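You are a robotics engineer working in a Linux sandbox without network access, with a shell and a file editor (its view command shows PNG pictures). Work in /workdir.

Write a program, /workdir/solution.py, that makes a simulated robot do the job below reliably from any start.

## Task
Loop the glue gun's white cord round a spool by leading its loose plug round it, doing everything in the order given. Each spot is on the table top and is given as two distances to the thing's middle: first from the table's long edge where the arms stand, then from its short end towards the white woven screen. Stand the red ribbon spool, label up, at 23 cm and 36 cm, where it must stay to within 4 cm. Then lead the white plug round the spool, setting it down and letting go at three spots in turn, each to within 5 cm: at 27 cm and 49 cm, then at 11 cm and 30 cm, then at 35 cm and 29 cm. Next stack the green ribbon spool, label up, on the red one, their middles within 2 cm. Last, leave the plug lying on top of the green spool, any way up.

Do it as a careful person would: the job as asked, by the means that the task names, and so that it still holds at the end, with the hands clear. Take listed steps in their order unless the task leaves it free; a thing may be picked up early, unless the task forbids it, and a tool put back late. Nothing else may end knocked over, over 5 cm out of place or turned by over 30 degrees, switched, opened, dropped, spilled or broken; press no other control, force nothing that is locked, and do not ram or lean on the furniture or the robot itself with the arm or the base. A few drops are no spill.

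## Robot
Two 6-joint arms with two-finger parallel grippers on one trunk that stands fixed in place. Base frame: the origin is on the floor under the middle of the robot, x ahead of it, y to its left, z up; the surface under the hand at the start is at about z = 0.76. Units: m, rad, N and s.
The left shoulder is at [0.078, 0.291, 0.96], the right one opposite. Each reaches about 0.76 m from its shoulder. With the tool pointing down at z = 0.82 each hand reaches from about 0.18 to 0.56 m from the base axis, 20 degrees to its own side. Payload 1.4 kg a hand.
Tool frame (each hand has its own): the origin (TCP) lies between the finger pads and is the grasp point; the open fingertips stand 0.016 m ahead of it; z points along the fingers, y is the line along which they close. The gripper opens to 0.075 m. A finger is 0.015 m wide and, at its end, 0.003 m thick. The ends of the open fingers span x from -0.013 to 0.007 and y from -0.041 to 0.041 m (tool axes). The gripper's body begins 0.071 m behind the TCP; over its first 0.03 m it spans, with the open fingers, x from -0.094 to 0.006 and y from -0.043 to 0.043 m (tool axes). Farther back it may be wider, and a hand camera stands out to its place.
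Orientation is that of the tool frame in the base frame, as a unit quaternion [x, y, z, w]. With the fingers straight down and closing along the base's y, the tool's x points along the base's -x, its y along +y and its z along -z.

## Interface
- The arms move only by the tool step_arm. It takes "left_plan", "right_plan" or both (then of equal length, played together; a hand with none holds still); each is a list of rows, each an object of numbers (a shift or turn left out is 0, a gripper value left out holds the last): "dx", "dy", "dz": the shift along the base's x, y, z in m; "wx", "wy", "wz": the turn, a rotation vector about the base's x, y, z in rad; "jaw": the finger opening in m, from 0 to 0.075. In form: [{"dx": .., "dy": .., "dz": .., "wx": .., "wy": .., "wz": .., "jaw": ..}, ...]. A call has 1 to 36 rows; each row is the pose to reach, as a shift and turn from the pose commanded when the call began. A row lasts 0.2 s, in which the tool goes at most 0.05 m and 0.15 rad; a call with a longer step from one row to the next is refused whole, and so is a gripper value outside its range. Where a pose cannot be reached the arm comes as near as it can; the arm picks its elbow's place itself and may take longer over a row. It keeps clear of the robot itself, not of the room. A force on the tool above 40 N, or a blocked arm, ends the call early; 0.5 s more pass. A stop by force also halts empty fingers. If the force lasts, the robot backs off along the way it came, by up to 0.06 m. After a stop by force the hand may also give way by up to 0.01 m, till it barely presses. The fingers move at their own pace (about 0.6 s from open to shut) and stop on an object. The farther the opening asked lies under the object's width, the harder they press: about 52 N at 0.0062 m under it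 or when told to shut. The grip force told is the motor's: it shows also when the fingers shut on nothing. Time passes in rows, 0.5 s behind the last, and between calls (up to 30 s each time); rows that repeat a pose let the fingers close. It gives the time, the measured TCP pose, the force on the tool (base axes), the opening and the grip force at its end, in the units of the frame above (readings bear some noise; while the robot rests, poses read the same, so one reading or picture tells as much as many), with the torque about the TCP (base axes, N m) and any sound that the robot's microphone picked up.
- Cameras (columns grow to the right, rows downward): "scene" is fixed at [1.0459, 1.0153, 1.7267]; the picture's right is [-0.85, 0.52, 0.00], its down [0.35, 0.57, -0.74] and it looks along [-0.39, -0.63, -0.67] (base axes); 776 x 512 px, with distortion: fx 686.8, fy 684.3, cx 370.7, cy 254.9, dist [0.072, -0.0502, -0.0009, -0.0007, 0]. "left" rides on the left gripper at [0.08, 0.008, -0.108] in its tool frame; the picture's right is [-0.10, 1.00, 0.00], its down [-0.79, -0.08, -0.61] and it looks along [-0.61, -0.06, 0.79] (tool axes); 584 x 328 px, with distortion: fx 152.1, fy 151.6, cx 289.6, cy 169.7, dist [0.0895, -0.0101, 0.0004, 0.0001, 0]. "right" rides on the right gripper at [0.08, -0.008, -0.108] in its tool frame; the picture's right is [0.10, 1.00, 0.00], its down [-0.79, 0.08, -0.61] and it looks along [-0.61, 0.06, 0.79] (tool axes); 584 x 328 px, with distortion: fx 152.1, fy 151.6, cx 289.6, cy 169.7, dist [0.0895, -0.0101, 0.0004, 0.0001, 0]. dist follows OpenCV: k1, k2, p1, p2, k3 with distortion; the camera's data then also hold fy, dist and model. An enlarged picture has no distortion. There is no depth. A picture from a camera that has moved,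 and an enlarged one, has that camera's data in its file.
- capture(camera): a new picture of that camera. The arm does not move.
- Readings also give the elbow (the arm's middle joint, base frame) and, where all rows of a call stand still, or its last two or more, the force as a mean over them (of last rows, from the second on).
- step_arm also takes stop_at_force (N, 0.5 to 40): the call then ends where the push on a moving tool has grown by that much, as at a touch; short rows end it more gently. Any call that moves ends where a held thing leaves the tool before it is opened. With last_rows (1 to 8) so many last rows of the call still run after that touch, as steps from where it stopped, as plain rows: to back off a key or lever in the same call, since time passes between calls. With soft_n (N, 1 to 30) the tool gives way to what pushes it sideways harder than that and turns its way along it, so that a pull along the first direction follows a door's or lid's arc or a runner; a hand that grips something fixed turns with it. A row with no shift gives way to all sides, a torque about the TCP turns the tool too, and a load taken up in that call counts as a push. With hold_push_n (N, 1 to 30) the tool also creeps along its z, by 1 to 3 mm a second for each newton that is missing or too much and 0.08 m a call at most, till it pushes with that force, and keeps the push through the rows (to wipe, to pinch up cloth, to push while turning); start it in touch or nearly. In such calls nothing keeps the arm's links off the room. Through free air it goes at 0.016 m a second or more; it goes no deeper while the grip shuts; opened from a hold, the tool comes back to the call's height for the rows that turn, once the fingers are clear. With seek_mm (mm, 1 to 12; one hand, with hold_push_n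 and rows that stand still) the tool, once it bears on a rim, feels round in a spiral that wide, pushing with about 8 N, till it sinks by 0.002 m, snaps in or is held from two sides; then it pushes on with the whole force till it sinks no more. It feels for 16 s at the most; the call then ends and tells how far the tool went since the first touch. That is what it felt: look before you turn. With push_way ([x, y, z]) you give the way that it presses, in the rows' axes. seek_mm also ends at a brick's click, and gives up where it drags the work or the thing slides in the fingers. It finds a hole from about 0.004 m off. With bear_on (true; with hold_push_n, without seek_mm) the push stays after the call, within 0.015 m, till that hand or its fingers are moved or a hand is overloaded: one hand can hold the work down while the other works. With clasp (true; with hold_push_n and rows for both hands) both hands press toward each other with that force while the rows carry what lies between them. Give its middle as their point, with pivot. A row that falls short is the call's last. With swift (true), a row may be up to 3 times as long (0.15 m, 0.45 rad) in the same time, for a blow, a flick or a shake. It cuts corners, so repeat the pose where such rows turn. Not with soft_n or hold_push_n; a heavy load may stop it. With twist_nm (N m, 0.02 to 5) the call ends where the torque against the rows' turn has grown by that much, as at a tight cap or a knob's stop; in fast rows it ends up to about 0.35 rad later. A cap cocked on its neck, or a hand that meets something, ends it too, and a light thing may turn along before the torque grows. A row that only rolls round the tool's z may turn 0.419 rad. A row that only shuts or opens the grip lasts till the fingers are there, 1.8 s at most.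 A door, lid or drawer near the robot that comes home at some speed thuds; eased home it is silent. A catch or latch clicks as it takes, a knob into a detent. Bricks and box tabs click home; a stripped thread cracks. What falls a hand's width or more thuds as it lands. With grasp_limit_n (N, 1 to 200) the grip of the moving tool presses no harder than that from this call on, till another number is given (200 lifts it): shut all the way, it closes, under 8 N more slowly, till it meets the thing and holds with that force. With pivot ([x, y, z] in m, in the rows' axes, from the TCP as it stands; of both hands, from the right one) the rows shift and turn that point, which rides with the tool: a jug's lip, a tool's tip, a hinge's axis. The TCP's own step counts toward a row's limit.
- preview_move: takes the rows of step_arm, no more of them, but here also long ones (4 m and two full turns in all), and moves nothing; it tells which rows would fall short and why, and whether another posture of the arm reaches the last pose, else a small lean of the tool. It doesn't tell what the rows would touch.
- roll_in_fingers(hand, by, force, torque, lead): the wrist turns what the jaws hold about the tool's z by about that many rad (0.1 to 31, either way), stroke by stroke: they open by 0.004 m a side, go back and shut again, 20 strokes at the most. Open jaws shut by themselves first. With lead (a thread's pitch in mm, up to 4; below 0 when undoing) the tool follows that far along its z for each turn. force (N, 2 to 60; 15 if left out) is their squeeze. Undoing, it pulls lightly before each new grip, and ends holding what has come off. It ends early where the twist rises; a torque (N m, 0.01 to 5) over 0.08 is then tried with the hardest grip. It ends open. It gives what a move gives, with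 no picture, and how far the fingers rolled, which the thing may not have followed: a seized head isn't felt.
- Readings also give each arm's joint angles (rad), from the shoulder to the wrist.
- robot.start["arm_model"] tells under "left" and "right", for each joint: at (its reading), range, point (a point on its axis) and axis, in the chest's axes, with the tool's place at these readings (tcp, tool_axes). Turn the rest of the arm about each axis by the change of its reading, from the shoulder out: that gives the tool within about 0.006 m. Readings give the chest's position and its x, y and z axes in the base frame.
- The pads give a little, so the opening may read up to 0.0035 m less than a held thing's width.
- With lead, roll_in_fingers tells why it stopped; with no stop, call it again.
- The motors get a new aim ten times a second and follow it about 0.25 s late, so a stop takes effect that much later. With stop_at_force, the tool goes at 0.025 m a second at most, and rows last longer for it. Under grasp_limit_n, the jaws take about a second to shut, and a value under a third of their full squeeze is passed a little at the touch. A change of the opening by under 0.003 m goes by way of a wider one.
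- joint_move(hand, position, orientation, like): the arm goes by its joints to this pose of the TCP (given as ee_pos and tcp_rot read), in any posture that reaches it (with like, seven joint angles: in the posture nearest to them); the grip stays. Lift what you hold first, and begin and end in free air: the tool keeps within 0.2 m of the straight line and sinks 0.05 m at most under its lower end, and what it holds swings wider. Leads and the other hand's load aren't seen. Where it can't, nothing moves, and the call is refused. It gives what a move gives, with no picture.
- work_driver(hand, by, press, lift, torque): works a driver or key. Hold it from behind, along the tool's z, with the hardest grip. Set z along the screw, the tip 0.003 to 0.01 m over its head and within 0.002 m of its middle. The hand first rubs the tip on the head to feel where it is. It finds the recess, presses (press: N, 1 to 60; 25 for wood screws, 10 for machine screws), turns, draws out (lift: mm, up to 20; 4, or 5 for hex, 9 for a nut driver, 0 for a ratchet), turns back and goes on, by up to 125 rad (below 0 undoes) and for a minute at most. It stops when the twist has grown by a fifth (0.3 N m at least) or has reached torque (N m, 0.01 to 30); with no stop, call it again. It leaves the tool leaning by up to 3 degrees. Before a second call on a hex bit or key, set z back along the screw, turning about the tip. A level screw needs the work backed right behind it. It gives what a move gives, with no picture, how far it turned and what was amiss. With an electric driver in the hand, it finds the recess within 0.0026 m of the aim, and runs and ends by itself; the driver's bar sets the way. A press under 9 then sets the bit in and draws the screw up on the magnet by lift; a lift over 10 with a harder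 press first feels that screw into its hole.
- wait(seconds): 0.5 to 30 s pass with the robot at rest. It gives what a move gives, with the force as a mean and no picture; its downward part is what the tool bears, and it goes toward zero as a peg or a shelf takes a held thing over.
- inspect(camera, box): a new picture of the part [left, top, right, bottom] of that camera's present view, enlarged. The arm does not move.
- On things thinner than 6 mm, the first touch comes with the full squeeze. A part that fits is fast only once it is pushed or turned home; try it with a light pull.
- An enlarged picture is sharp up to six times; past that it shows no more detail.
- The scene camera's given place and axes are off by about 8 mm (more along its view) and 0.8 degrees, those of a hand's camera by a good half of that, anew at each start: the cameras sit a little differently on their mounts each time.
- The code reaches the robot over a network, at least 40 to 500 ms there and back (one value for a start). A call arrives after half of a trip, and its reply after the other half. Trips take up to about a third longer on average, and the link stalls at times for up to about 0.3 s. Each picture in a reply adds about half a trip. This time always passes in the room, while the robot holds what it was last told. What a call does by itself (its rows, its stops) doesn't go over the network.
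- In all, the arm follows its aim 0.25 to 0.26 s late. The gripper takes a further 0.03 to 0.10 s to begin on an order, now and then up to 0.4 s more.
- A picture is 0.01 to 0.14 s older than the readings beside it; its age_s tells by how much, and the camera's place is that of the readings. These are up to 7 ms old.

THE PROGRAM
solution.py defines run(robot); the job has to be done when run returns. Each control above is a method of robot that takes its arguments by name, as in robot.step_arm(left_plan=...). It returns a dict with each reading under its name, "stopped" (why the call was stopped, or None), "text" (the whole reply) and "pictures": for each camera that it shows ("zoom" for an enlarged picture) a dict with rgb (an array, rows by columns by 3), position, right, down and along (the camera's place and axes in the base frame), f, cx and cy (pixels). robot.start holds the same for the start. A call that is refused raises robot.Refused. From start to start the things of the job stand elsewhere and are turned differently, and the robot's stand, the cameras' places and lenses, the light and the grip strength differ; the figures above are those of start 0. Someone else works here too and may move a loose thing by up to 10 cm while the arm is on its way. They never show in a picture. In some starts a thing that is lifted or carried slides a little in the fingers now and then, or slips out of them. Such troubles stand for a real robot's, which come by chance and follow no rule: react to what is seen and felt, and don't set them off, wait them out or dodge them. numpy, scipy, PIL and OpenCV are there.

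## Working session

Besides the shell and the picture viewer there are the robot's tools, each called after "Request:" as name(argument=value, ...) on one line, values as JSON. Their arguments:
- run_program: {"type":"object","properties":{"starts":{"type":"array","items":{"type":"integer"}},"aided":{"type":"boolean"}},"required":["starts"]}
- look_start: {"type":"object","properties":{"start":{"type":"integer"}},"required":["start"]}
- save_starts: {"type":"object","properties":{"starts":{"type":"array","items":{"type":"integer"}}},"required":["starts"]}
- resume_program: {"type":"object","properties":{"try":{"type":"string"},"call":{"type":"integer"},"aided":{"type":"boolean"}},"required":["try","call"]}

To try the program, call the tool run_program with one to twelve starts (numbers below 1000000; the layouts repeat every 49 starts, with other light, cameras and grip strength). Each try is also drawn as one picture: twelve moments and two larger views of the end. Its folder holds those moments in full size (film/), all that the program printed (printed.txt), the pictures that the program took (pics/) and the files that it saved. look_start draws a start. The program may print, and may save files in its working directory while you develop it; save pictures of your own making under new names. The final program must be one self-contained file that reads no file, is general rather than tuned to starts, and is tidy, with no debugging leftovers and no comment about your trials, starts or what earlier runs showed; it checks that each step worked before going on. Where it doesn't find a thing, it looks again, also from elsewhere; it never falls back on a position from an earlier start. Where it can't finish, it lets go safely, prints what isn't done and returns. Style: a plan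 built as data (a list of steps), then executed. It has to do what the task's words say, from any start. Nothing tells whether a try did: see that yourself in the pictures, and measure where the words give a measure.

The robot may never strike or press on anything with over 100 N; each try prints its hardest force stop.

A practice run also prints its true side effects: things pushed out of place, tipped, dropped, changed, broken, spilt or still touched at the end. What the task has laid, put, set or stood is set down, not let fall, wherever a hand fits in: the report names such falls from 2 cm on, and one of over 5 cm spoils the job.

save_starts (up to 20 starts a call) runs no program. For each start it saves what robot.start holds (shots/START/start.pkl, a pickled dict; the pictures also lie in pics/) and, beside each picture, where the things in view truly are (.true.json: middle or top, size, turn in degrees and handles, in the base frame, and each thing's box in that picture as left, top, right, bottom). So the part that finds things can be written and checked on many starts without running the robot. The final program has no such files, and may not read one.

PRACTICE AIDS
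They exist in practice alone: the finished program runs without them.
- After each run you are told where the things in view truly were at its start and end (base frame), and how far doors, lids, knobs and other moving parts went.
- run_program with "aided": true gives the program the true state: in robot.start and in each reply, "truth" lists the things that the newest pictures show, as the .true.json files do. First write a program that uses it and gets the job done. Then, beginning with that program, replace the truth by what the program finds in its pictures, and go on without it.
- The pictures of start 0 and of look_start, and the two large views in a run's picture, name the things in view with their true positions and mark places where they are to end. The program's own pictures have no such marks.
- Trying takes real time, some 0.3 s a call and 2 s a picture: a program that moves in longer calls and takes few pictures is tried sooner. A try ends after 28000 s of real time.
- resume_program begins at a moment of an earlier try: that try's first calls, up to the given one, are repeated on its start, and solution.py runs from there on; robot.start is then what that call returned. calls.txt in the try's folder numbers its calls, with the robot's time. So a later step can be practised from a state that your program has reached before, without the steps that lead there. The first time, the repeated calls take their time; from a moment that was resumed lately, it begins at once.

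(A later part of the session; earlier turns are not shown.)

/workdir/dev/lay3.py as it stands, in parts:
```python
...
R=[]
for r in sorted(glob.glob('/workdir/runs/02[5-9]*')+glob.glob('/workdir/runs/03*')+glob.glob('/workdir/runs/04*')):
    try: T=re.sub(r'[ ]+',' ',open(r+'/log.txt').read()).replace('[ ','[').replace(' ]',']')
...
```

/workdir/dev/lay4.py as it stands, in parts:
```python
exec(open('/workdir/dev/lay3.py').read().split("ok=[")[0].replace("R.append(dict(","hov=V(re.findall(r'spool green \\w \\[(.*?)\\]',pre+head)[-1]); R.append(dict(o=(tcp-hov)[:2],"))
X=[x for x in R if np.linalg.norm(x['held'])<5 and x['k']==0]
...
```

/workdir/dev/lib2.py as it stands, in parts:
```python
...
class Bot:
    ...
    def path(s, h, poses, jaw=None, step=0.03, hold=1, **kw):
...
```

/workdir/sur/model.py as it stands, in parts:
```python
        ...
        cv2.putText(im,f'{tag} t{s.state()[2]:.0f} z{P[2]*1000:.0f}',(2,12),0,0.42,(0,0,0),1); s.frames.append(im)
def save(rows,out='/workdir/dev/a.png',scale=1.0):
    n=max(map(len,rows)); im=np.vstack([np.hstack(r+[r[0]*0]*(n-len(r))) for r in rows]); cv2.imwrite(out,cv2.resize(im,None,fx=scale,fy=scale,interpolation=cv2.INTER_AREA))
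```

```bash
cd /workdir; cat > dev/ps.py <<'E'
"""ps.py 040_800017 425,450,... -> sheet of the saved pictures"""
import sys,glob; sys.path.insert(0,'/workdir/dev')
from PIL import Image, ImageDraw
r=sys.argv[1]; ks=[int(k) for k in sys.argv[2].split(',')]
n=int(sys.argv[3]) if len(sys.argv)>3 else 4
w=1400//n; h=int(w*0.58)
S=Image.new('RGB',(w*n,h*((len(ks)+n-1)//n)))
for i,k in enumerate(ks):
    f=glob.glob('/workdir/runs/'+r.replace('_','_start')+f'/pics/{k:03d}_*.png')[0]
    im=Image.open(f).convert('RGB'); im.thumbnail((w,h)); ImageDraw.Draw(im).text((3,3),str(k),fill=(255,255,0))
    S.paste(im,(i%n*w,i//n*h))
S.save('/workdir/dev/a.png')
E
python3 dev/ps.py 040_800017 406,410,413,425,450,453,454,457,458,461,464,467,499,502,513,522,525,526,529,530
```

```text
(no output)
```

View /workdir/dev/a.png

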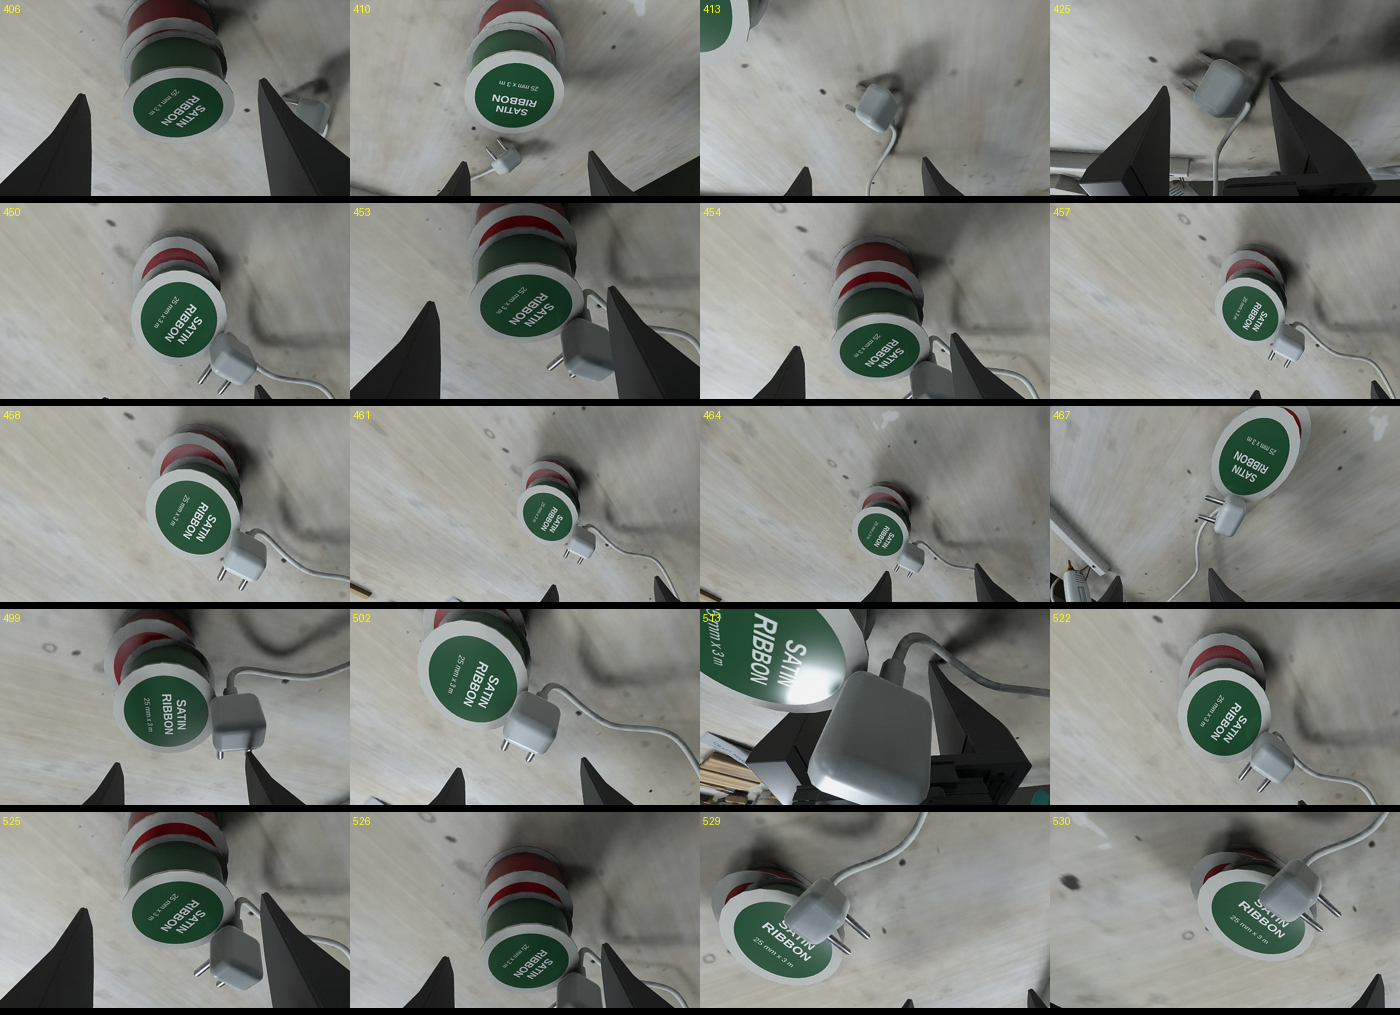

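```bash
cd /workdir; python3 dev/ps.py 040_800017 533,535,539,561,564,567,593,594,597,600,603,606,610,613,620,630,633,637,640,643; cat dev/lay4.py; cat dev/x.py
```

```text
exec(open('/workdir/dev/lay3.py').read().split("ok=[")[0].replace("R.append(dict(","hov=V(re.findall(r'spool green \\w \\[(.*?)\\]',pre+head)[-1]); R.append(dict(o=(tcp-hov)[:2],"))
X=[x for x in R if np.linalg.norm(x['held'])<5 and x['k']==0]
def cls(x):
    if abs(x['roll'])>40: return 'side'
    return 'up' if x['pitch']>-10 else 'tipped' if x['pitch']>-35 else 'steep'
for c in ('up','tipped','steep','side'):
    Y=[x for x in X if cls(x)==c]
    if not Y: continue
    print(c,len(Y))
    for what,f,sel in (('o',lambda x:x['o'],Y),('held-o',lambda x:x['held']-x['o'],Y),('release',lambda x:x['rest']-x['held'],[x for x in Y if x['z']>8.1]),('rest-o',lambda x:x['rest']-x['o'],[x for x in Y if x['z']>6])):
        A=np.concatenate([np.c_[x['pull'],x['cord']] for x in sel]); b=np.concatenate([f(x) for x in sel]); k=np.linalg.lstsq(A,b,rcond=None)[0]
        print('   ',what,len(sel),'pull,cord',k,'rms',np.sqrt(2*np.mean(b**2)).round(2),'->',np.sqrt(2*np.mean((b-A@k)**2)).round(2))
print('pitch roll t0 t1 | along cord: held-o, release')
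for x in sorted([x for x in X if cls(x)!='side'],key=lambda x:x['pitch']):
    if x['pitch']<-4: print(x['n'].ljust(14),x['pitch'],x['roll'],x['t0'],x['t1'],'| %.1f %.1f'%((x['held']-x['o']-0.2*x['pull'])@x['cord'],(x['rest']-x['held']-0.5*x['pull'])@x['cord']),x['z'])

def rel(j,p): return np.round((np.asarray(p)-_O[0])*100,1)
def pose_text(rot):
    a=Rotation.from_matrix(rot).as_euler('ZXY',degrees=True); return f'{(a[0]+90+180)%360-180:.0f}/{a[1]:.0f}/{a[2]:.0f}'
def note_plug(j,tag,view,p):
    t=_TRUTH.get('plug'); _DATA[-1]['fit']=(tuple(p),tuple(p),0); _DATA[-1]['shift']=view.position-_DATA[-1]['pic']['position']
    note('   '+tag,f'{p.score:.2f}',rel(j,p.centre),pose_text(p.rot),'el%.0f'%np.degrees(np.arcsin(unit(view.position-p.centre)[2])),'|',*([rel(j,t['centre']),(t['yaw']+90+180)%360-180,t['tilt']] if t else []),'i',len(_DATA)-1,'call',j.link.robot.n)
def note_plugs(j,tag,view,ps):
    for p in ps:
        if p is None: note('   '+tag,'none i',len(_DATA)-1)
        else: note_plug(j,tag,view,p)
def note_inhand(j,hand,tag):
    v=hand.look(hand.pose()[0],0.05); pos,rot=hand.pose(); t=_TRUTH.get('plug'); d=_DATA[-1]
    d['tag']='inhand '+tag; d['belief']=tuple(j.plug); d['bias']=hand.bias.copy(); d['shift']=v.position-d['pic']['position']; d['step']=_O[1]; d['spools']=dict(j.spools)
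    if t: note('   INHAND',tag,np.round((np.array(t['centre'])-pos)@rot*100,1),(t['yaw']+270)%360-180,t['tilt'],round(hand.opening(),4),'i',len(_DATA)-1)
def spools_true(j): return [rel(j,np.array(x['centre'])+[0,0,0.017]) for x in _DATA[-1]['truth'] if x['name']=='ribbon spool' and gap(x['centre'],_O[0])<0.4]
def note_spool(j,hand,colour,top):
    T=spools_true(j); m=None if top is None else rel(j,top)
    note('   spool',colour,hand.name[0],m,'%.2f'%measure_spool.best,'err',*([min((m-t for t in T),key=np.linalg.norm).round(1)] if T and top is not None else []),'i',len(_DATA)-1,'call',j.link.robot.n)
def note_foot(j,foot,found):
    note('   FOOT',None if found is None else np.round((found-foot)*100,1),*spools_true(j),'i',len(_DATA)-1)
def note_way(j,hand,i,pose):
    sh,tu=hand.error(*pose); note('   WAY',i,hand.name[0],rel(j,hand.pose()[0]),'off',np.round(sh*100,1),round(np.degrees(tu.magnitude())),hand.opening())
def note_held(j,hand):
    note('   HELD',rel(j,hand.pose()[0]),round(hand.opening(),3)); snap(j,_O[1]+'.h')
def snap(j,tag):
    c=View(j.link.robot.start['pictures']['scene']).project(_O[0]+[0.07,-0.05,0.03]).astype(int); w,h=(150,99)
    c=np.clip(c,[w,h],[776-w,512-h]); r=j.link.robot.inspect(camera='scene',box=[int(c[0]-w),int(c[1]-h),int(c[0]+w),int(c[1]+h)]); _DATA[-1]['tag']=tag
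    t=_TRUTH.get('plug')
    if t: note(tag,'plug',rel(j,t['centre']),(t['yaw']+270)%360-180,t['tilt'],*[rel(j,x['centre']) for x in r['truth'] if x['name']=='ribbon spool'],'call',j.link.robot.n,'t',j.link.reading['time_s'])
_O=[np.zeros(3),'']; _LAST='end'
def run(robot):
    robot=_Rec(robot); j=Job(robot)
    f=[t for t in robot.start.get('truth',[]) if t['name']=='craft table far end']
    if f: f=f[0]['top']; _O[0]=np.array([f[0]-0.35+0.23,f[1]+0.22-0.36,TABLE_Z])
    note('origin',_O[0])
    try:
        for tag,(name,step,details) in zip('cam table find hand match aside red s1 s2 s3 stacked end'.split(),PLAN):
            _O[1]=tag; note('STEP',name,'call',robot.n); step(j,**details)
            if tag=='table':
                if not f: _O[0]=j.spot(0.23,0.36); note('origin',_O[0])
                note('goal error',rel(j,j.spot(0.23,0.36)))
            if tag=='end': j.clear_hands(); robot.wait(seconds=3)
            if tag in('red','s1','s2','s3','stacked','end'): snap(j,tag)
            if tag==_LAST: break
        note('RESULT done')
    except Unfinished as e: note('UNFINISHED',e); print('UNFINISHED',e); j.clear_hands(); snap(j,'end')
    except Exception: note('CRASH',_tb.format_exc()); print('CRASH')
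    finally: _pickle.dump(_DATA,open('data.pkl','wb'))
```

View /workdir/dev/a.png

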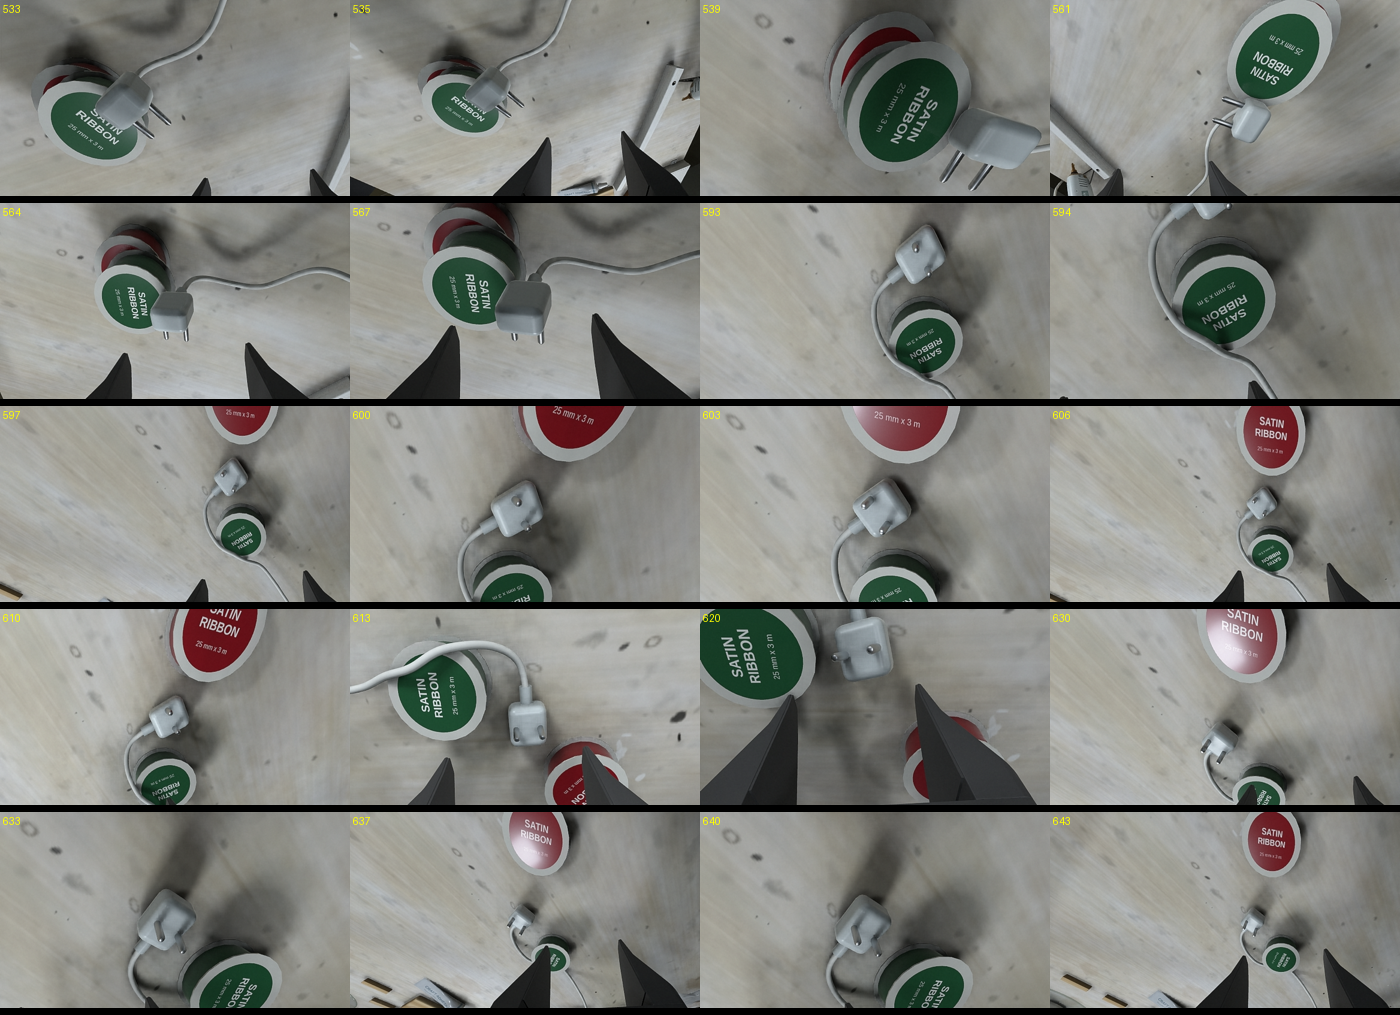

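```bash
cd /workdir; for d in runs/0*_start*; do n=${d##*start}; if [ $((n % 49)) -eq 43 ]; then echo $d $(ls $d | tr '\n' ' '); fi; done; cat dev/lay3.py; python3 dev/lay4.py '03[4-9]_*' 2>&1 | tail -60
```

```text
runs/021_start43 calls.txt data.pkl film film.png log.txt pics printed.txt solution.py
runs/024_start43 calls.txt data.pkl film film.png log.txt pics printed.txt solution.py
runs/035_start441043 calls.txt data.pkl film film.png log.txt pics printed.txt solution.py
runs/040_start800017 calls.txt film film.png pics printed.txt solution.py
import sys,re,glob,numpy as np
np.set_printoptions(precision=2,suppress=True)
V=lambda s:np.array(s.split(),float)
R=[]
for r in sorted(glob.glob('/workdir/runs/02[5-9]*')+glob.glob('/workdir/runs/03*')+glob.glob('/workdir/runs/04*')):
    try: T=re.sub(r'[ ]+',' ',open(r+'/log.txt').read()).replace('[ ','[').replace(' ]',']')
    except Exception: continue
    if 'STEP lay' not in T or '| [' not in T: continue
    pre,L=T.split('STEP lay')
    start=V(re.search(r'PLUG \S+ \[.*?\| \[(.*?)\]',pre)[1])
    for k,h in enumerate(re.finditer(r'end\.h plug \[(.*?)\] (\S+) (\S+) (.*) call',L)):
        head=L[:h.start()]; S=[V(x) for x in re.findall(r'\[(.*?)\]',h[4])]
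        if not S: continue
        g=max(S,key=lambda s:s[2]); P=V(h[1])
        if P[2]<6: continue
        nxt=re.search(r'FIND.*?\| \[(.*?)\] (\S+) (\S+)',L[h.end():])
        if not nxt: continue
        Q=V(nxt[1]); pull=(start-g)[:2]/np.linalg.norm((start-g)[:2]); yaw=np.radians(float(h[2])); cord=np.array([np.cos(yaw),np.sin(yaw)])
        tcp=V(re.findall(r'HELD \[(.*?)\]',head)[-1]); fit=re.findall(r'PLUG \S+ \[.*?\] (\S+)/(\S+)/(\S+) ',pre+head)[-1]
        R.append(dict(n=r.split('/')[-1].replace('start','')+'#%d'%k,k=k,held=(P-g)[:2],rest=(Q-g)[:2],z=Q[2],t0=float(h[3]),t1=float(nxt[3]),pull=pull,cord=cord,tcp=(tcp-g)[:2],pitch=float(fit[1]),roll=float(fit[2])))
ok=[x for x in R if x['z']>6]
print(len(R),'lays',len(ok),'stayed')
for x in R:
    if x['z']<6 or np.linalg.norm(x['rest'])>2.3: print(x['n'].ljust(15),'held',x['held'],'rest',x['rest'],x['z'],'t',x['t0'],x['t1'],'pull',x['pull'],'cord',x['cord'],'fit',x['pitch'],x['roll'])
for name,sel in (('upright',lambda x:x['t0']<15),('15-30',lambda x:15<=x['t0']<30),('30-65',lambda x:30<=x['t0']<65),('side',lambda x:x['t0']>=65)):
    X=[x for x in ok if sel(x)]; A=np.concatenate([np.c_[x['pull'],x['cord']] for x in X]); print(name,len(X),'fell',sum(sel(x) and x['z']<6 for x in R))
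    for what,f in (('release',lambda x:x['rest']-x['held']),('held-tcp',lambda x:x['held']-x['tcp']),('held',lambda x:x['held']),('rest',lambda x:x['rest'])):
        b=np.concatenate([f(x) for x in X]); c=np.linalg.lstsq(A,b,rcond=None)[0]; print('   ',what,'pull,cord',c,'rms',np.sqrt(2*np.mean(b**2)).round(2),'->',np.sqrt(2*np.mean((b-A@c)**2)).round(2))
up 47
    o 47 pull,cord [-0.56 -0.66] rms 1.0 -> 0.33
    held-o 47 pull,cord [0.01 0.  ] rms 0.69 -> 0.69
    release 46 pull,cord [0.56 0.75] rms 1.28 -> 0.78
    rest-o 46 pull,cord [0.58 0.77] rms 1.48 -> 1.05
tipped 24
    o 24 pull,cord [-0.54 -0.65] rms 0.99 -> 0.44
    held-o 24 pull,cord [ 0.21 -0.86] rms 1.39 -> 1.08
    release 19 pull,cord [0.37 0.96] rms 1.41 -> 0.93
    rest-o 24 pull,cord [ 0.47 -0.15] rms 1.85 -> 1.79
side 23
    o 23 pull,cord [-0.72 -0.12] rms 0.84 -> 0.38
    held-o 23 pull,cord [-0.   -0.13] rms 1.04 -> 1.04
    release 20 pull,cord [0.67 0.43] rms 1.12 -> 0.71
    rest-o 22 pull,cord [0.74 0.12] rms 1.78 -> 1.61
pitch roll t0 t1 | along cord: held-o, release
032_336#0      -32.0 12.0 35.0 48.0 | 0.1 0.0 8.6
039_600007#0   -32.0 -7.0 35.0 35.0 | -1.1 0.2 8.6
039_5000#0     -31.0 -11.0 31.0 28.0 | -2.0 0.1 8.6
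032_334#0      -28.0 -37.0 34.0 32.0 | -0.5 0.2 8.6
033_5000#0     -28.0 -13.0 26.0 8.0 | -1.8 -0.7 7.2
033_67890#0    -27.0 -36.0 38.0 78.0 | -1.3 0.2 8.8
035_147014#0   -27.0 4.0 35.0 26.0 | -2.0 -0.9 7.8
025_79#0       -26.0 -9.0 22.0 31.0 | -0.5 0.4 8.6
029_65#0       -24.0 14.0 26.0 46.0 | 0.1 0.6 8.6
038_600007#0   -22.0 -15.0 27.0 8.0 | -2.3 -0.2 7.2
025_51#0       -21.0 -18.0 27.0 34.0 | -0.2 0.5 8.5
025_74#0       -21.0 -28.0 45.0 84.0 | -1.6 0.6 8.8
026_65#0       -20.0 17.0 27.0 59.0 | -0.7 2.4 8.3
033_1025#0     -19.0 -19.0 29.0 50.0 | -0.5 2.8 8.2
026_76#0       -18.0 0.0 21.0 0.0 | -3.1 0.1 6.9
034_1025#0     -18.0 -34.0 28.0 42.0 | -0.5 1.8 8.4
025_76#0       -17.0 -1.0 20.0 0.0 | -3.1 0.2 6.9
038_600001#0   -17.0 -21.0 29.0 40.0 | -0.5 1.4 8.5
029_76#0       -16.0 -0.0 25.0 46.0 | -0.5 0.7 8.7
039_700010#0   -16.0 -24.0 26.0 50.0 | -0.2 2.5 8.2
029_7#0        -15.0 -11.0 17.0 44.0 | 0.2 1.5 8.3
033_89012#0    -15.0 0.0 13.0 40.0 | -0.1 0.9 8.4
033_7777#0     -13.0 7.0 47.0 50.0 | 1.1 -0.1 8.2
038_196018#0   -10.0 8.0 9.0 50.0 | 0.1 1.4 8.2
026_61#0       -9.0 -6.0 21.0 32.0 | -1.2 0.5 8.6
032_314#0      -8.0 -2.0 4.0 39.0 | -0.1 0.6 8.4
035_122512#0   -7.0 11.0 18.0 17.0 | -1.0 3.3 2.0
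035_245030#0   -7.0 -7.0 22.0 34.0 | -0.2 0.3 8.7
026_97#0       -6.0 2.0 11.0 44.0 | 1.2 0.7 8.3
032_302#0      -6.0 -15.0 11.0 44.0 | 0.0 1.7 8.3
038_122512#0   -6.0 -5.0 20.0 31.0 | -1.2 0.5 8.7
038_147014#0   -6.0 3.0 9.0 37.0 | -0.5 0.7 8.5
038_600005#0   -6.0 7.0 8.0 34.0 | -1.0 0.9 8.5
034_78901#0    -5.0 4.0 11.0 47.0 | -0.0 1.4 8.3
```

```bash
cd /workdir; python3 dev/ps.py 040_800017 175,178,198,225,229,244,266,270,287,310,314,319,323,336,363,366,406,410,413,425
```

```text
(no output)
```

View /workdir/dev/a.png

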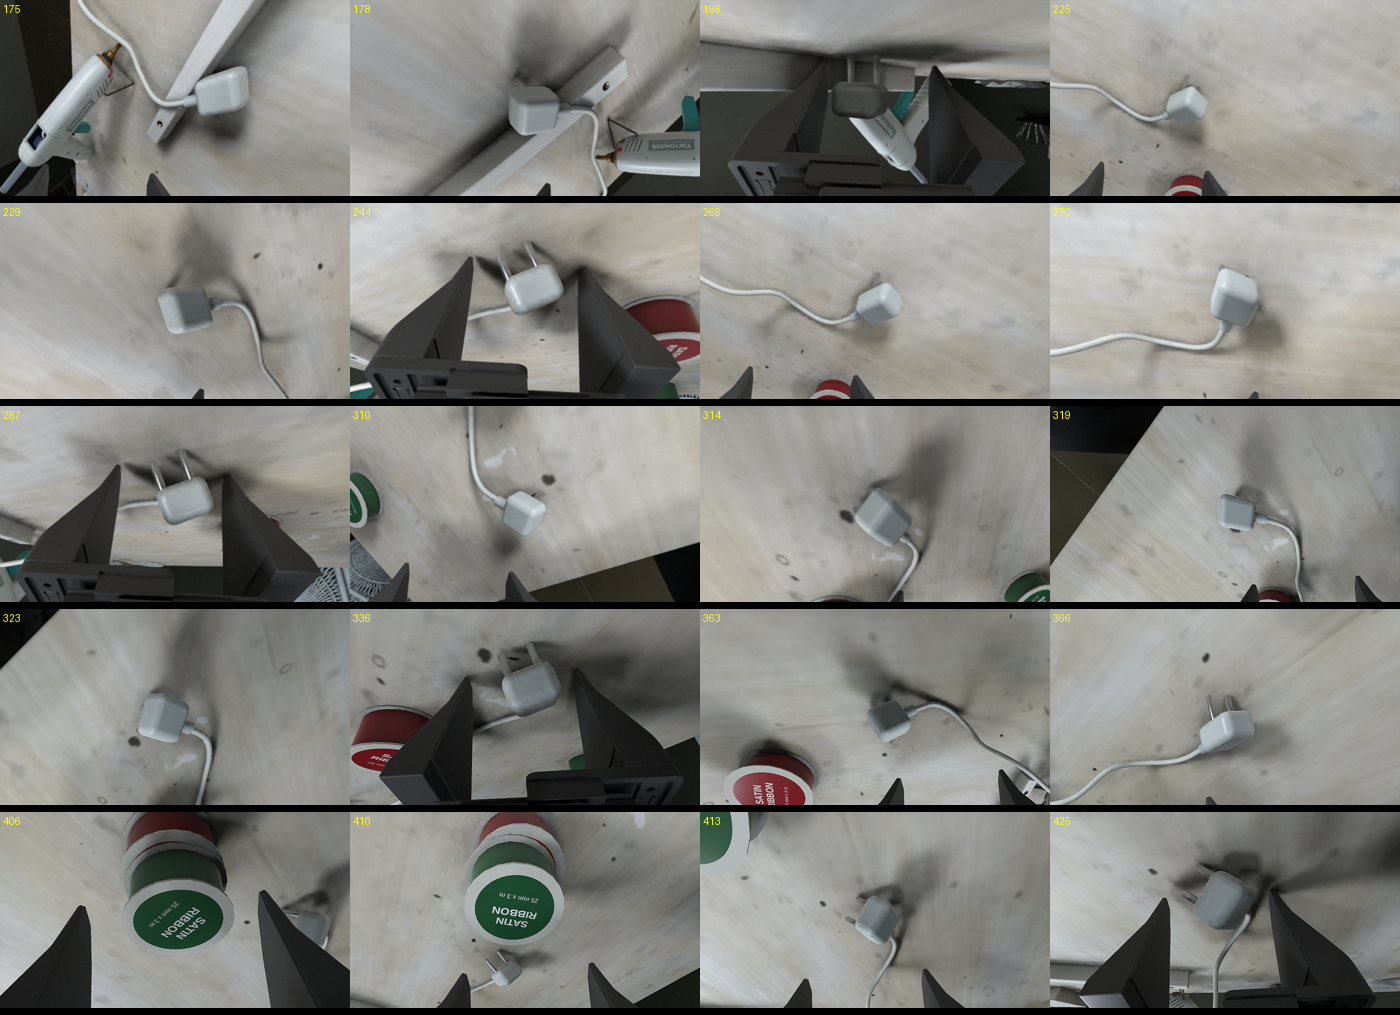

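```bash
cd /workdir; for r in 021_start43 024_start43 035_start441043; do echo == $r; sed -n '/STEP lay/,$p' runs/$r/log.txt | cut -c1-170 | head -40; done; cat build.sh; cat dev/x2.py | head -30
```

```text
== 021_start43
== 024_start43
STEP lay the plug on the green spool call 301
  plan left 0.2252 [-23.  -0.  -0.  -0.]
  plan right 2.3915 [-57.  -6.  23.  -0.]
   spool green l [0.1 1.5 7.3] err [ 0.1 -0.5  0.5] i 68 call 304
   TRACK 0.62 [12.3  7.8  3. ] 5/-21/-46 el48 | [11.2  7.   2. ] 31.0 51 i 69 call 307
  down 0.0023 0.0003 -0.0139
   TRACK 0.41 [11.9  8.2  2.7] 11/-20/-44 el32 | [11.2  7.   2. ] 31.0 51 i 70 call 317
  opening 0.046 [-0.0006  0.001   0.0007] level 0.0073
   WAY 0 l [10.9  7.5 19.2] off [-0.1 -0.  -0.4] 1 0.046
   WAY 1 l [12.2  7.3 18.8] off [ 0.3 -0.   0.1] 0 0.046
   WAY 2 l [-6.9  4.8 21.5] off [-0.3  0.2  0.3] 1 0.0459
   WAY 3 l [-1.   1.6 12.9] off [ 0.3  0.1 -0.1] 1 0.0459
   WAY 4 l [-0.7  1.4 12.4] off [-0.   0.3 -0.5] 1 0.0459
  down -0.0027 0.0005 -0.0087
   HELD [-0.7  1.4  9.8] 0.046
end.h plug [0.1 1.5 8.8] 56.0 48 [-0.5  2.3  1.7] [-0.   2.   5.1] call 334 t 520.1
   FIND 0.48 [2.9 2.2 8.9] 48/-51/-11 el60 | [1.8 1.8 8.2] 58.0 50 i 72 call 340
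   FIND 0.39 [3.1 2.5 8. ] 50/-44/-10 el73 | [1.8 1.8 8.2] 58.0 50 i 73 call 343
     heights 12.0 10.0 2.0 miss 0.0006 [0.4719 0.388 ]
   PLUG 0.43 [3.2 2.2 7.9] 48/-48/-11 el73 | [1.8 1.8 8.2] 58.0 50 i 73 call 343
   spool green l [0.4 1.4 6.9] err [ 0.4 -0.6  0.1] i 74 call 346
   spool green l [-0.4  1.9  8.1] err [-0.4 -0.1  1.3] i 75 call 349
   FOOT [-0.1  0.   0. ] [-0.5  2.3  3.4] [-0.   2.   6.8] i 76
   FIND 0.27 [2.3 1.6 8.9] 51/-53/-4 el70 | [1.8 1.8 8.2] 58.0 50 i 77 call 353
   FIND 0.40 [2.9 2.4 9. ] 47/-49/-12 el70 | [1.8 1.8 8.2] 58.0 50 i 78 call 356
     heights 24.0 9.0 9.0 miss 0.0001 [0.2708 0.3613]
   PLUG 0.32 [2.7 2.  8. ] 49/-51/-8 el72 | [1.8 1.8 8.2] 58.0 50 i 78 call 356
   spool green l [1.  1.9 6.8] err [ 1.  -0.1  0. ] i 79 call 357
  on top? [0.0168 0.0006 0.0122] 0.8073
   spool green l [0.4 1.5 7. ] err [ 0.4 -0.5  0.2] i 80 call 360
  plan left 0.8577 [ 52. -17.  -6.  -9.]
  plan right 0.7299 [ 69. -11.  -6.  -0.]
   spool green l [-0.1  1.9  6.6] err [-0.1 -0.1 -0.2] i 81 call 363
   TRACK 0.11 [1.8 2.  9. ] 50/-51/-9 el21 | [1.8 1.8 8.2] 58.0 50 i 82 call 365
   spool green l [0.5 1.6 6.9] err [ 0.5 -0.4  0.1] i 83 call 368
   spool green l [-0.2  2.   8. ] err [-0.2  0.   1.2] i 84 call 371
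   FOOT [0. 0. 0.] [-0.5  2.3  3.4] [-0.   2.   6.8] i 85
   FIND 0.18 [2.3 1.5 8.8] 50/-51/-13 el71 | [1.8 1.8 8.2] 58.0 50 i 86 call 375
   FIND 0.43 [2.9 2.5 9. ] 51/-49/-7 el70 | [1.8 1.8 8.2] 58.0 50 i 87 call 378
     heights 26.0 9.0 12.0 miss 0.0004 [0.1536 0.4289]
== 035_start441043
STEP lay the plug on the green spool call 378
  plan left 0.88 [-11.  -0. -11.  -0.]
  plan right 4.1467 [-69. -11.  29.   9.]
   spool green l [0.2 1.8 7.1] 1.28 err [0.2 0.2 0.3] i 84 call 381
   TRACK 0.40 [13.3  7.4  2.6] 9/-23/-37 el53 | [11.8  6.   2. ] 28.0 42 i 85 call 384
  down -0.0025 -0.0189 r 0.526 [11.1  4.5  5.   2.   2.4  3.1  0.4  0.4  0.3]
   TRACK 0.52 [12.1  7.5  3.1] 9/-26/-35 el41 | [11.8  6.   2. ] 28.0 42 i 86 call 396
  opening 0.0295 [-0.0056  0.0006 -0.0017] level 0.0021
   INHAND grip [ 0.1 -0.6  0.8] 11.0 29 0.0295 i 87
   WAY 0 l [ 8.6  8.  18.8] off [ 3.7 -1.1  0.5] 4 0.0295
   WAY 1 l [ 8.7  8.1 17.7] off [ 4.6 -1.3  0.9] 3 0.0295
   WAY 2 l [-7.1  5.2 21.3] off [-0.1  0.   0.3] 0 0.0295
   WAY 3 l [-1.8  1.7 12.8] off [ 0.5 -0.  -0.2] 0 0.0295
   WAY 4 l [-1.3  1.5 12.2] off [-0.   0.2 -0.5] 1 0.0295
   INHAND over [-0.1 -0.6  0.7] 28.0 23 0.0295 i 88
  down -0.0072 -0.0122 r 0.4144 [9.9 5.3 4.  4.7 4.  3.3 0.6 0.5]
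   HELD [-1.2  1.4  9.3] 0.029
end.h plug [-0.7  1.1  8.7] 28.0 23 [-0.6  1.8  1.7] [0.1 1.6 5.1] call 416 t 598.4
   spool green l [0.4 1.6 6.9] 0.83 err [0.3 0.  0.1] i 90 call 422
   spool green l [-0.1  2.   7.8] 0.96 err [-0.2  0.4  1. ] i 91 call 425
   FOOT [-0.3 -0.2  0. ] [-0.6  1.8  3.4] [0.1 1.6 6.8] i 92
   FIND 0.45 [ 4.2 -0.2  4. ] 46/-39/-7 el58 | [1.  1.5 8.4] 47.0 45 i 93 call 429
   FIND 0.36 [1.9 2.7 9.7] 36/-43/-4 el58 | [1.  1.5 8.4] 47.0 45 i 93 call 429
     heights 52.0 14.0 4.0 miss 0.0109 [0.4545 0.2772]
     heights -31.0 -10.0 -16.0 miss 0.0112 [0.4048 0.2775]
   PLUG none i 94
   PLUG 0.18 [ 1.   2.6 10.7] 38/-44/-6 el72 | [1.  1.5 8.4] 47.0 45 i 94 call 432
   spool green l [-0.2  1.2  6.8] 0.85 err [-0.3 -0.4  0. ] i 95 call 433
  on top? [0.012  0.0144 0.0395] 0.8378 True 0.3891
end plug [1.  1.5 8.4] 47.0 45 [-0.6  1.8  1.7] [0.1 1.6 5.1] call 438 t 640.8
RESULT done
#!/bin/bash
# usage: build.sh dev/expN.py
cd /workdir
cat src/a_head.py src/b_view.py $(ls src/c_*.py 2>/dev/null) src/d_arm.py src/e_job.py dev/rec.py "$@" > solution.py
python3 -c "import ast;ast.parse(open('solution.py').read())"

def rel(j,p): return np.round((np.asarray(p)-_O[0])*100,1)
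def pose_text(rot):
    a=Rotation.from_matrix(rot).as_euler('ZXY',degrees=True); return f'{(a[0]+90+180)%360-180:.0f}/{a[1]:.0f}/{a[2]:.0f}'
def note_plug(j,tag,view,p):
    t=_TRUTH.get('plug'); _DATA[-1]['fit']=(tuple(p),tuple(p),0); _DATA[-1]['shift']=view.position-_DATA[-1]['pic']['position']
    note('   '+tag,f'{p.score:.2f}',rel(j,p.centre),pose_text(p.rot),'el%.0f'%np.degrees(np.arcsin(unit(view.position-p.centre)[2])),'|',*([rel(j,t['centre']),(t['yaw']+90+180)%360-180,t['tilt']] if t else []),'i',len(_DATA)-1,'call',j.link.robot.n)
def note_plugs(j,tag,view,ps):
    for p in ps:
        if p is None: note('   '+tag,'none i',len(_DATA)-1)
        else: note_plug(j,tag,view,p)
def note_inhand(j,hand,tag):
    v=hand.look(hand.pose()[0],0.05); pos,rot=hand.pose(); t=_TRUTH.get('plug'); d=_DATA[-1]
    d['tag']='inhand '+tag; d['belief']=tuple(j.plug); d['bias']=hand.bias.copy(); d['shift']=v.position-d['pic']['position']; d['step']=_O[1]; d['spools']=dict(j.spools)
    if t: note('   INHAND',tag,np.round((np.array(t['centre'])-pos)@rot*100,1),(t['yaw']+270)%360-180,t['tilt'],round(hand.opening(),4),'i',len(_DATA)-1)
def spools_true(j): return [rel(j,np.array(x['centre'])+[0,0,0.017]) for x in _DATA[-1]['truth'] if x['name']=='ribbon spool' and gap(x['centre'],_O[0])<0.4]
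def note_spool(j,hand,colour,top):
    T=spools_true(j); m=None if top is None else rel(j,top)
    note('   spool',colour,hand.name[0],m,'%.2f'%measure_spool.best,'err',*([min((m-t for t in T),key=np.linalg.norm).round(1)] if T and top is not None else []),'i',len(_DATA)-1,'call',j.link.robot.n)
def note_foot(j,foot,found):
    note('   FOOT',None if found is None else np.round((found-foot)*100,1),*spools_true(j),'i',len(_DATA)-1)
def note_way(j,hand,i,pose):
    sh,tu=hand.error(*pose); note('   WAY',i,hand.name[0],rel(j,hand.pose()[0]),'off',np.round(sh*100,1),round(np.degrees(tu.magnitude())),hand.opening())
def note_held(j,hand):
    note('   HELD',rel(j,hand.pose()[0]),round(hand.opening(),3)); snap(j,_O[1]+'.h')
def snap(j,tag):
    c=View(j.link.robot.start['pictures']['scene']).project(_O[0]+[0.07,-0.05,0.03]).astype(int); w,h=(150,99)
    c=np.clip(c,[w,h],[776-w,512-h]); r=j.link.robot.inspect(camera='scene',box=[int(c[0]-w),int(c[1]-h),int(c[0]+w),int(c[1]+h)]); _DATA[-1]['tag']=tag
    t=_TRUTH.get('plug')
    if t: note(tag,'plug',rel(j,t['centre']),(t['yaw']+270)%360-180,t['tilt'],*[rel(j,x['centre']) for x in r['truth'] if x['name']=='ribbon spool'],'call',j.link.robot.n,'t',j.link.reading['time_s'])
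```

```bash
cd /workdir; ./build.sh dev/x.py
```

```text
(no output)
```

Request:
run_program(starts=[800017,800066], aided=true)

```text
start 800017: the program ran to its end; ended at 649 s after 394 calls; force stops 0; side effects: none; picture: runs/041_start800017/film.png
truly, at the start (base frame, m): ribbon spool middle [0.513, -0.094, 0.777], turned 46.0 degrees; craft table far end top [0.55, 0.23, 0.76], turned 0.0 degrees; glue gun plug middle [0.675, -0.026, 0.78], turned -41.0 degrees; craft table top [0.66, -0.5, 0.76], turned 0.0 degrees; ribbon spool middle [0.292, -0.176, 0.777], turned -105.0 degrees; candle holder middle [0.318, -0.506, 0.822], turned 0.0 degrees; round glass plate middle [0.32, -0.51, 0.762], turned 0.0 degrees; small wooden block middle [0.45, -0.41, 0.765], turned 0.0 degrees; small wooden block middle [0.33, -0.33, 0.765], turned 0.0 degrees; small wooden block middle [0.25, -0.33, 0.765], turned 0.0 degrees; small wooden block middle [0.41, -0.33, 0.765], turned 0.0 degrees; square base board middle [0.545, -0.47, 0.766], turned 0.0 degrees; paint brush middle [0.562, -0.6, 0.767], turned -17.0 degrees; stir stick middle [0.538, -0.678, 0.761], turned 14.0 degrees; wooden slat middle [0.337, -0.82, 0.773], turned 90.0 degrees; wooden slat middle [0.286, -0.82, 0.773], turned 90.0 degrees
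truly, at the end (base frame, m): ribbon spool middle [0.422, 0.108, 0.777], turned 68.0 degrees; craft table far end top [0.55, 0.23, 0.76], turned 0.0 degrees; glue gun plug middle [0.44, 0.108, 0.844], turned -22.0 degrees; craft table top [0.66, -0.5, 0.76], turned 0.0 degrees; ribbon spool middle [0.426, 0.107, 0.811], turned -72.0 degrees; candle holder middle [0.318, -0.506, 0.822], turned 0.0 degrees; round glass plate middle [0.32, -0.51, 0.762], turned 0.0 degrees; small wooden block middle [0.25, -0.33, 0.765], turned 0.0 degrees; small wooden block middle [0.33, -0.33, 0.765], turned 0.0 degrees; small wooden block middle [0.41, -0.33, 0.765], turned 0.0 degrees; small wooden block middle [0.45, -0.41, 0.765], turned 0.0 degrees; square base board middle [0.545, -0.47, 0.766], turned 0.0 degrees; wooden plaque middle [0.55, -0.33, 0.767], turned 0.0 degrees; wooden slat middle [0.237, -0.82, 0.773], turned 90.0 degrees; wooden slat middle [0.286, -0.82, 0.773], turned 90.0 degrees; craft adhesive tube middle [0.52, -0.23, 0.771], turned 90.0 degrees
truly, parts that move: glue gun trigger turns from 0 (shut) to 20 (open) degrees: -0 at the start, -0 to -0 on the way, -0 at the end; loaded glue stick slides from 0 (shut) to 134 (open) mm: 0 at the start, 0 to 0 on the way, 0 at the end; glue gun stand turns from 0 (shut) to 120 (open) degrees: -0 at the start, -0 to -0 on the way, -0 at the end; glue gun switch slides from 0 (shut) to 9 (open) mm: 9 at the start, 9 to 9 on the way, 9 at the end

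start 800066: the program ran to its end; ended at 1261 s after 628 calls; force stops 0; side effects: none; picture: runs/041_start800066/film.png
truly, at the start (base frame, m): ribbon spool middle [0.513, -0.094, 0.777], turned 46.0 degrees; craft table far end top [0.55, 0.23, 0.76], turned 0.0 degrees; glue gun plug middle [0.675, -0.026, 0.78], turned -41.0 degrees; craft table top [0.66, -0.5, 0.76], turned 0.0 degrees; ribbon spool middle [0.292, -0.176, 0.777], turned -105.0 degrees; candle holder middle [0.318, -0.506, 0.822], turned 0.0 degrees; round glass plate middle [0.32, -0.51, 0.762], turned 0.0 degrees; small wooden block middle [0.45, -0.41, 0.765], turned 0.0 degrees; small wooden block middle [0.33, -0.33, 0.765], turned 0.0 degrees; small wooden block middle [0.25, -0.33, 0.765], turned 0.0 degrees; small wooden block middle [0.41, -0.33, 0.765], turned 0.0 degrees; square base board middle [0.545, -0.47, 0.766], turned 0.0 degrees; paint brush middle [0.562, -0.6, 0.767], turned -17.0 degrees; stir stick middle [0.538, -0.678, 0.761], turned 14.0 degrees; wooden slat middle [0.337, -0.82, 0.773], turned 90.0 degrees; wooden slat middle [0.286, -0.82, 0.773], turned 90.0 degrees
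truly, at the end (base frame, m): ribbon spool middle [0.423, 0.105, 0.777], turned 70.0 degrees; craft table far end top [0.55, 0.23, 0.76], turned 0.0 degrees; glue gun plug middle [0.467, 0.113, 0.845], turned -8.0 degrees; craft table top [0.66, -0.5, 0.76], turned 0.0 degrees; ribbon spool middle [0.436, 0.097, 0.811], turned -63.0 degrees; candle holder middle [0.318, -0.506, 0.822], turned 0.0 degrees; round glass plate middle [0.32, -0.51, 0.762], turned 0.0 degrees; small wooden block middle [0.25, -0.33, 0.765], turned 0.0 degrees; small wooden block middle [0.33, -0.33, 0.765], turned 0.0 degrees; small wooden block middle [0.41, -0.33, 0.765], turned 0.0 degrees; small wooden block middle [0.45, -0.41, 0.765], turned 0.0 degrees; square base board middle [0.545, -0.47, 0.766], turned 0.0 degrees; wooden plaque middle [0.55, -0.33, 0.767], turned 0.0 degrees; wooden slat middle [0.237, -0.82, 0.773], turned 90.0 degrees; wooden slat middle [0.286, -0.82, 0.773], turned 90.0 degrees; craft adhesive tube middle [0.52, -0.23, 0.771], turned 90.0 degrees
truly, parts that move: glue gun stand turns from 0 (shut) to 120 (open) degrees: -0 at the start, -0 to -0 on the way, -0 at the end; glue gun trigger turns from 0 (shut) to 20 (open) degrees: -0 at the start, -0 to -0 on the way, -0 at the end; loaded glue stick slides from 0 (shut) to 134 (open) mm: 0 at the start, 0 to 0 on the way, 0 at the end; glue gun switch slides from 0 (shut) to 9 (open) mm: 9 at the start, 9 to 9 on the way, 9 at the end
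UNFINISHED the plug was not found
```

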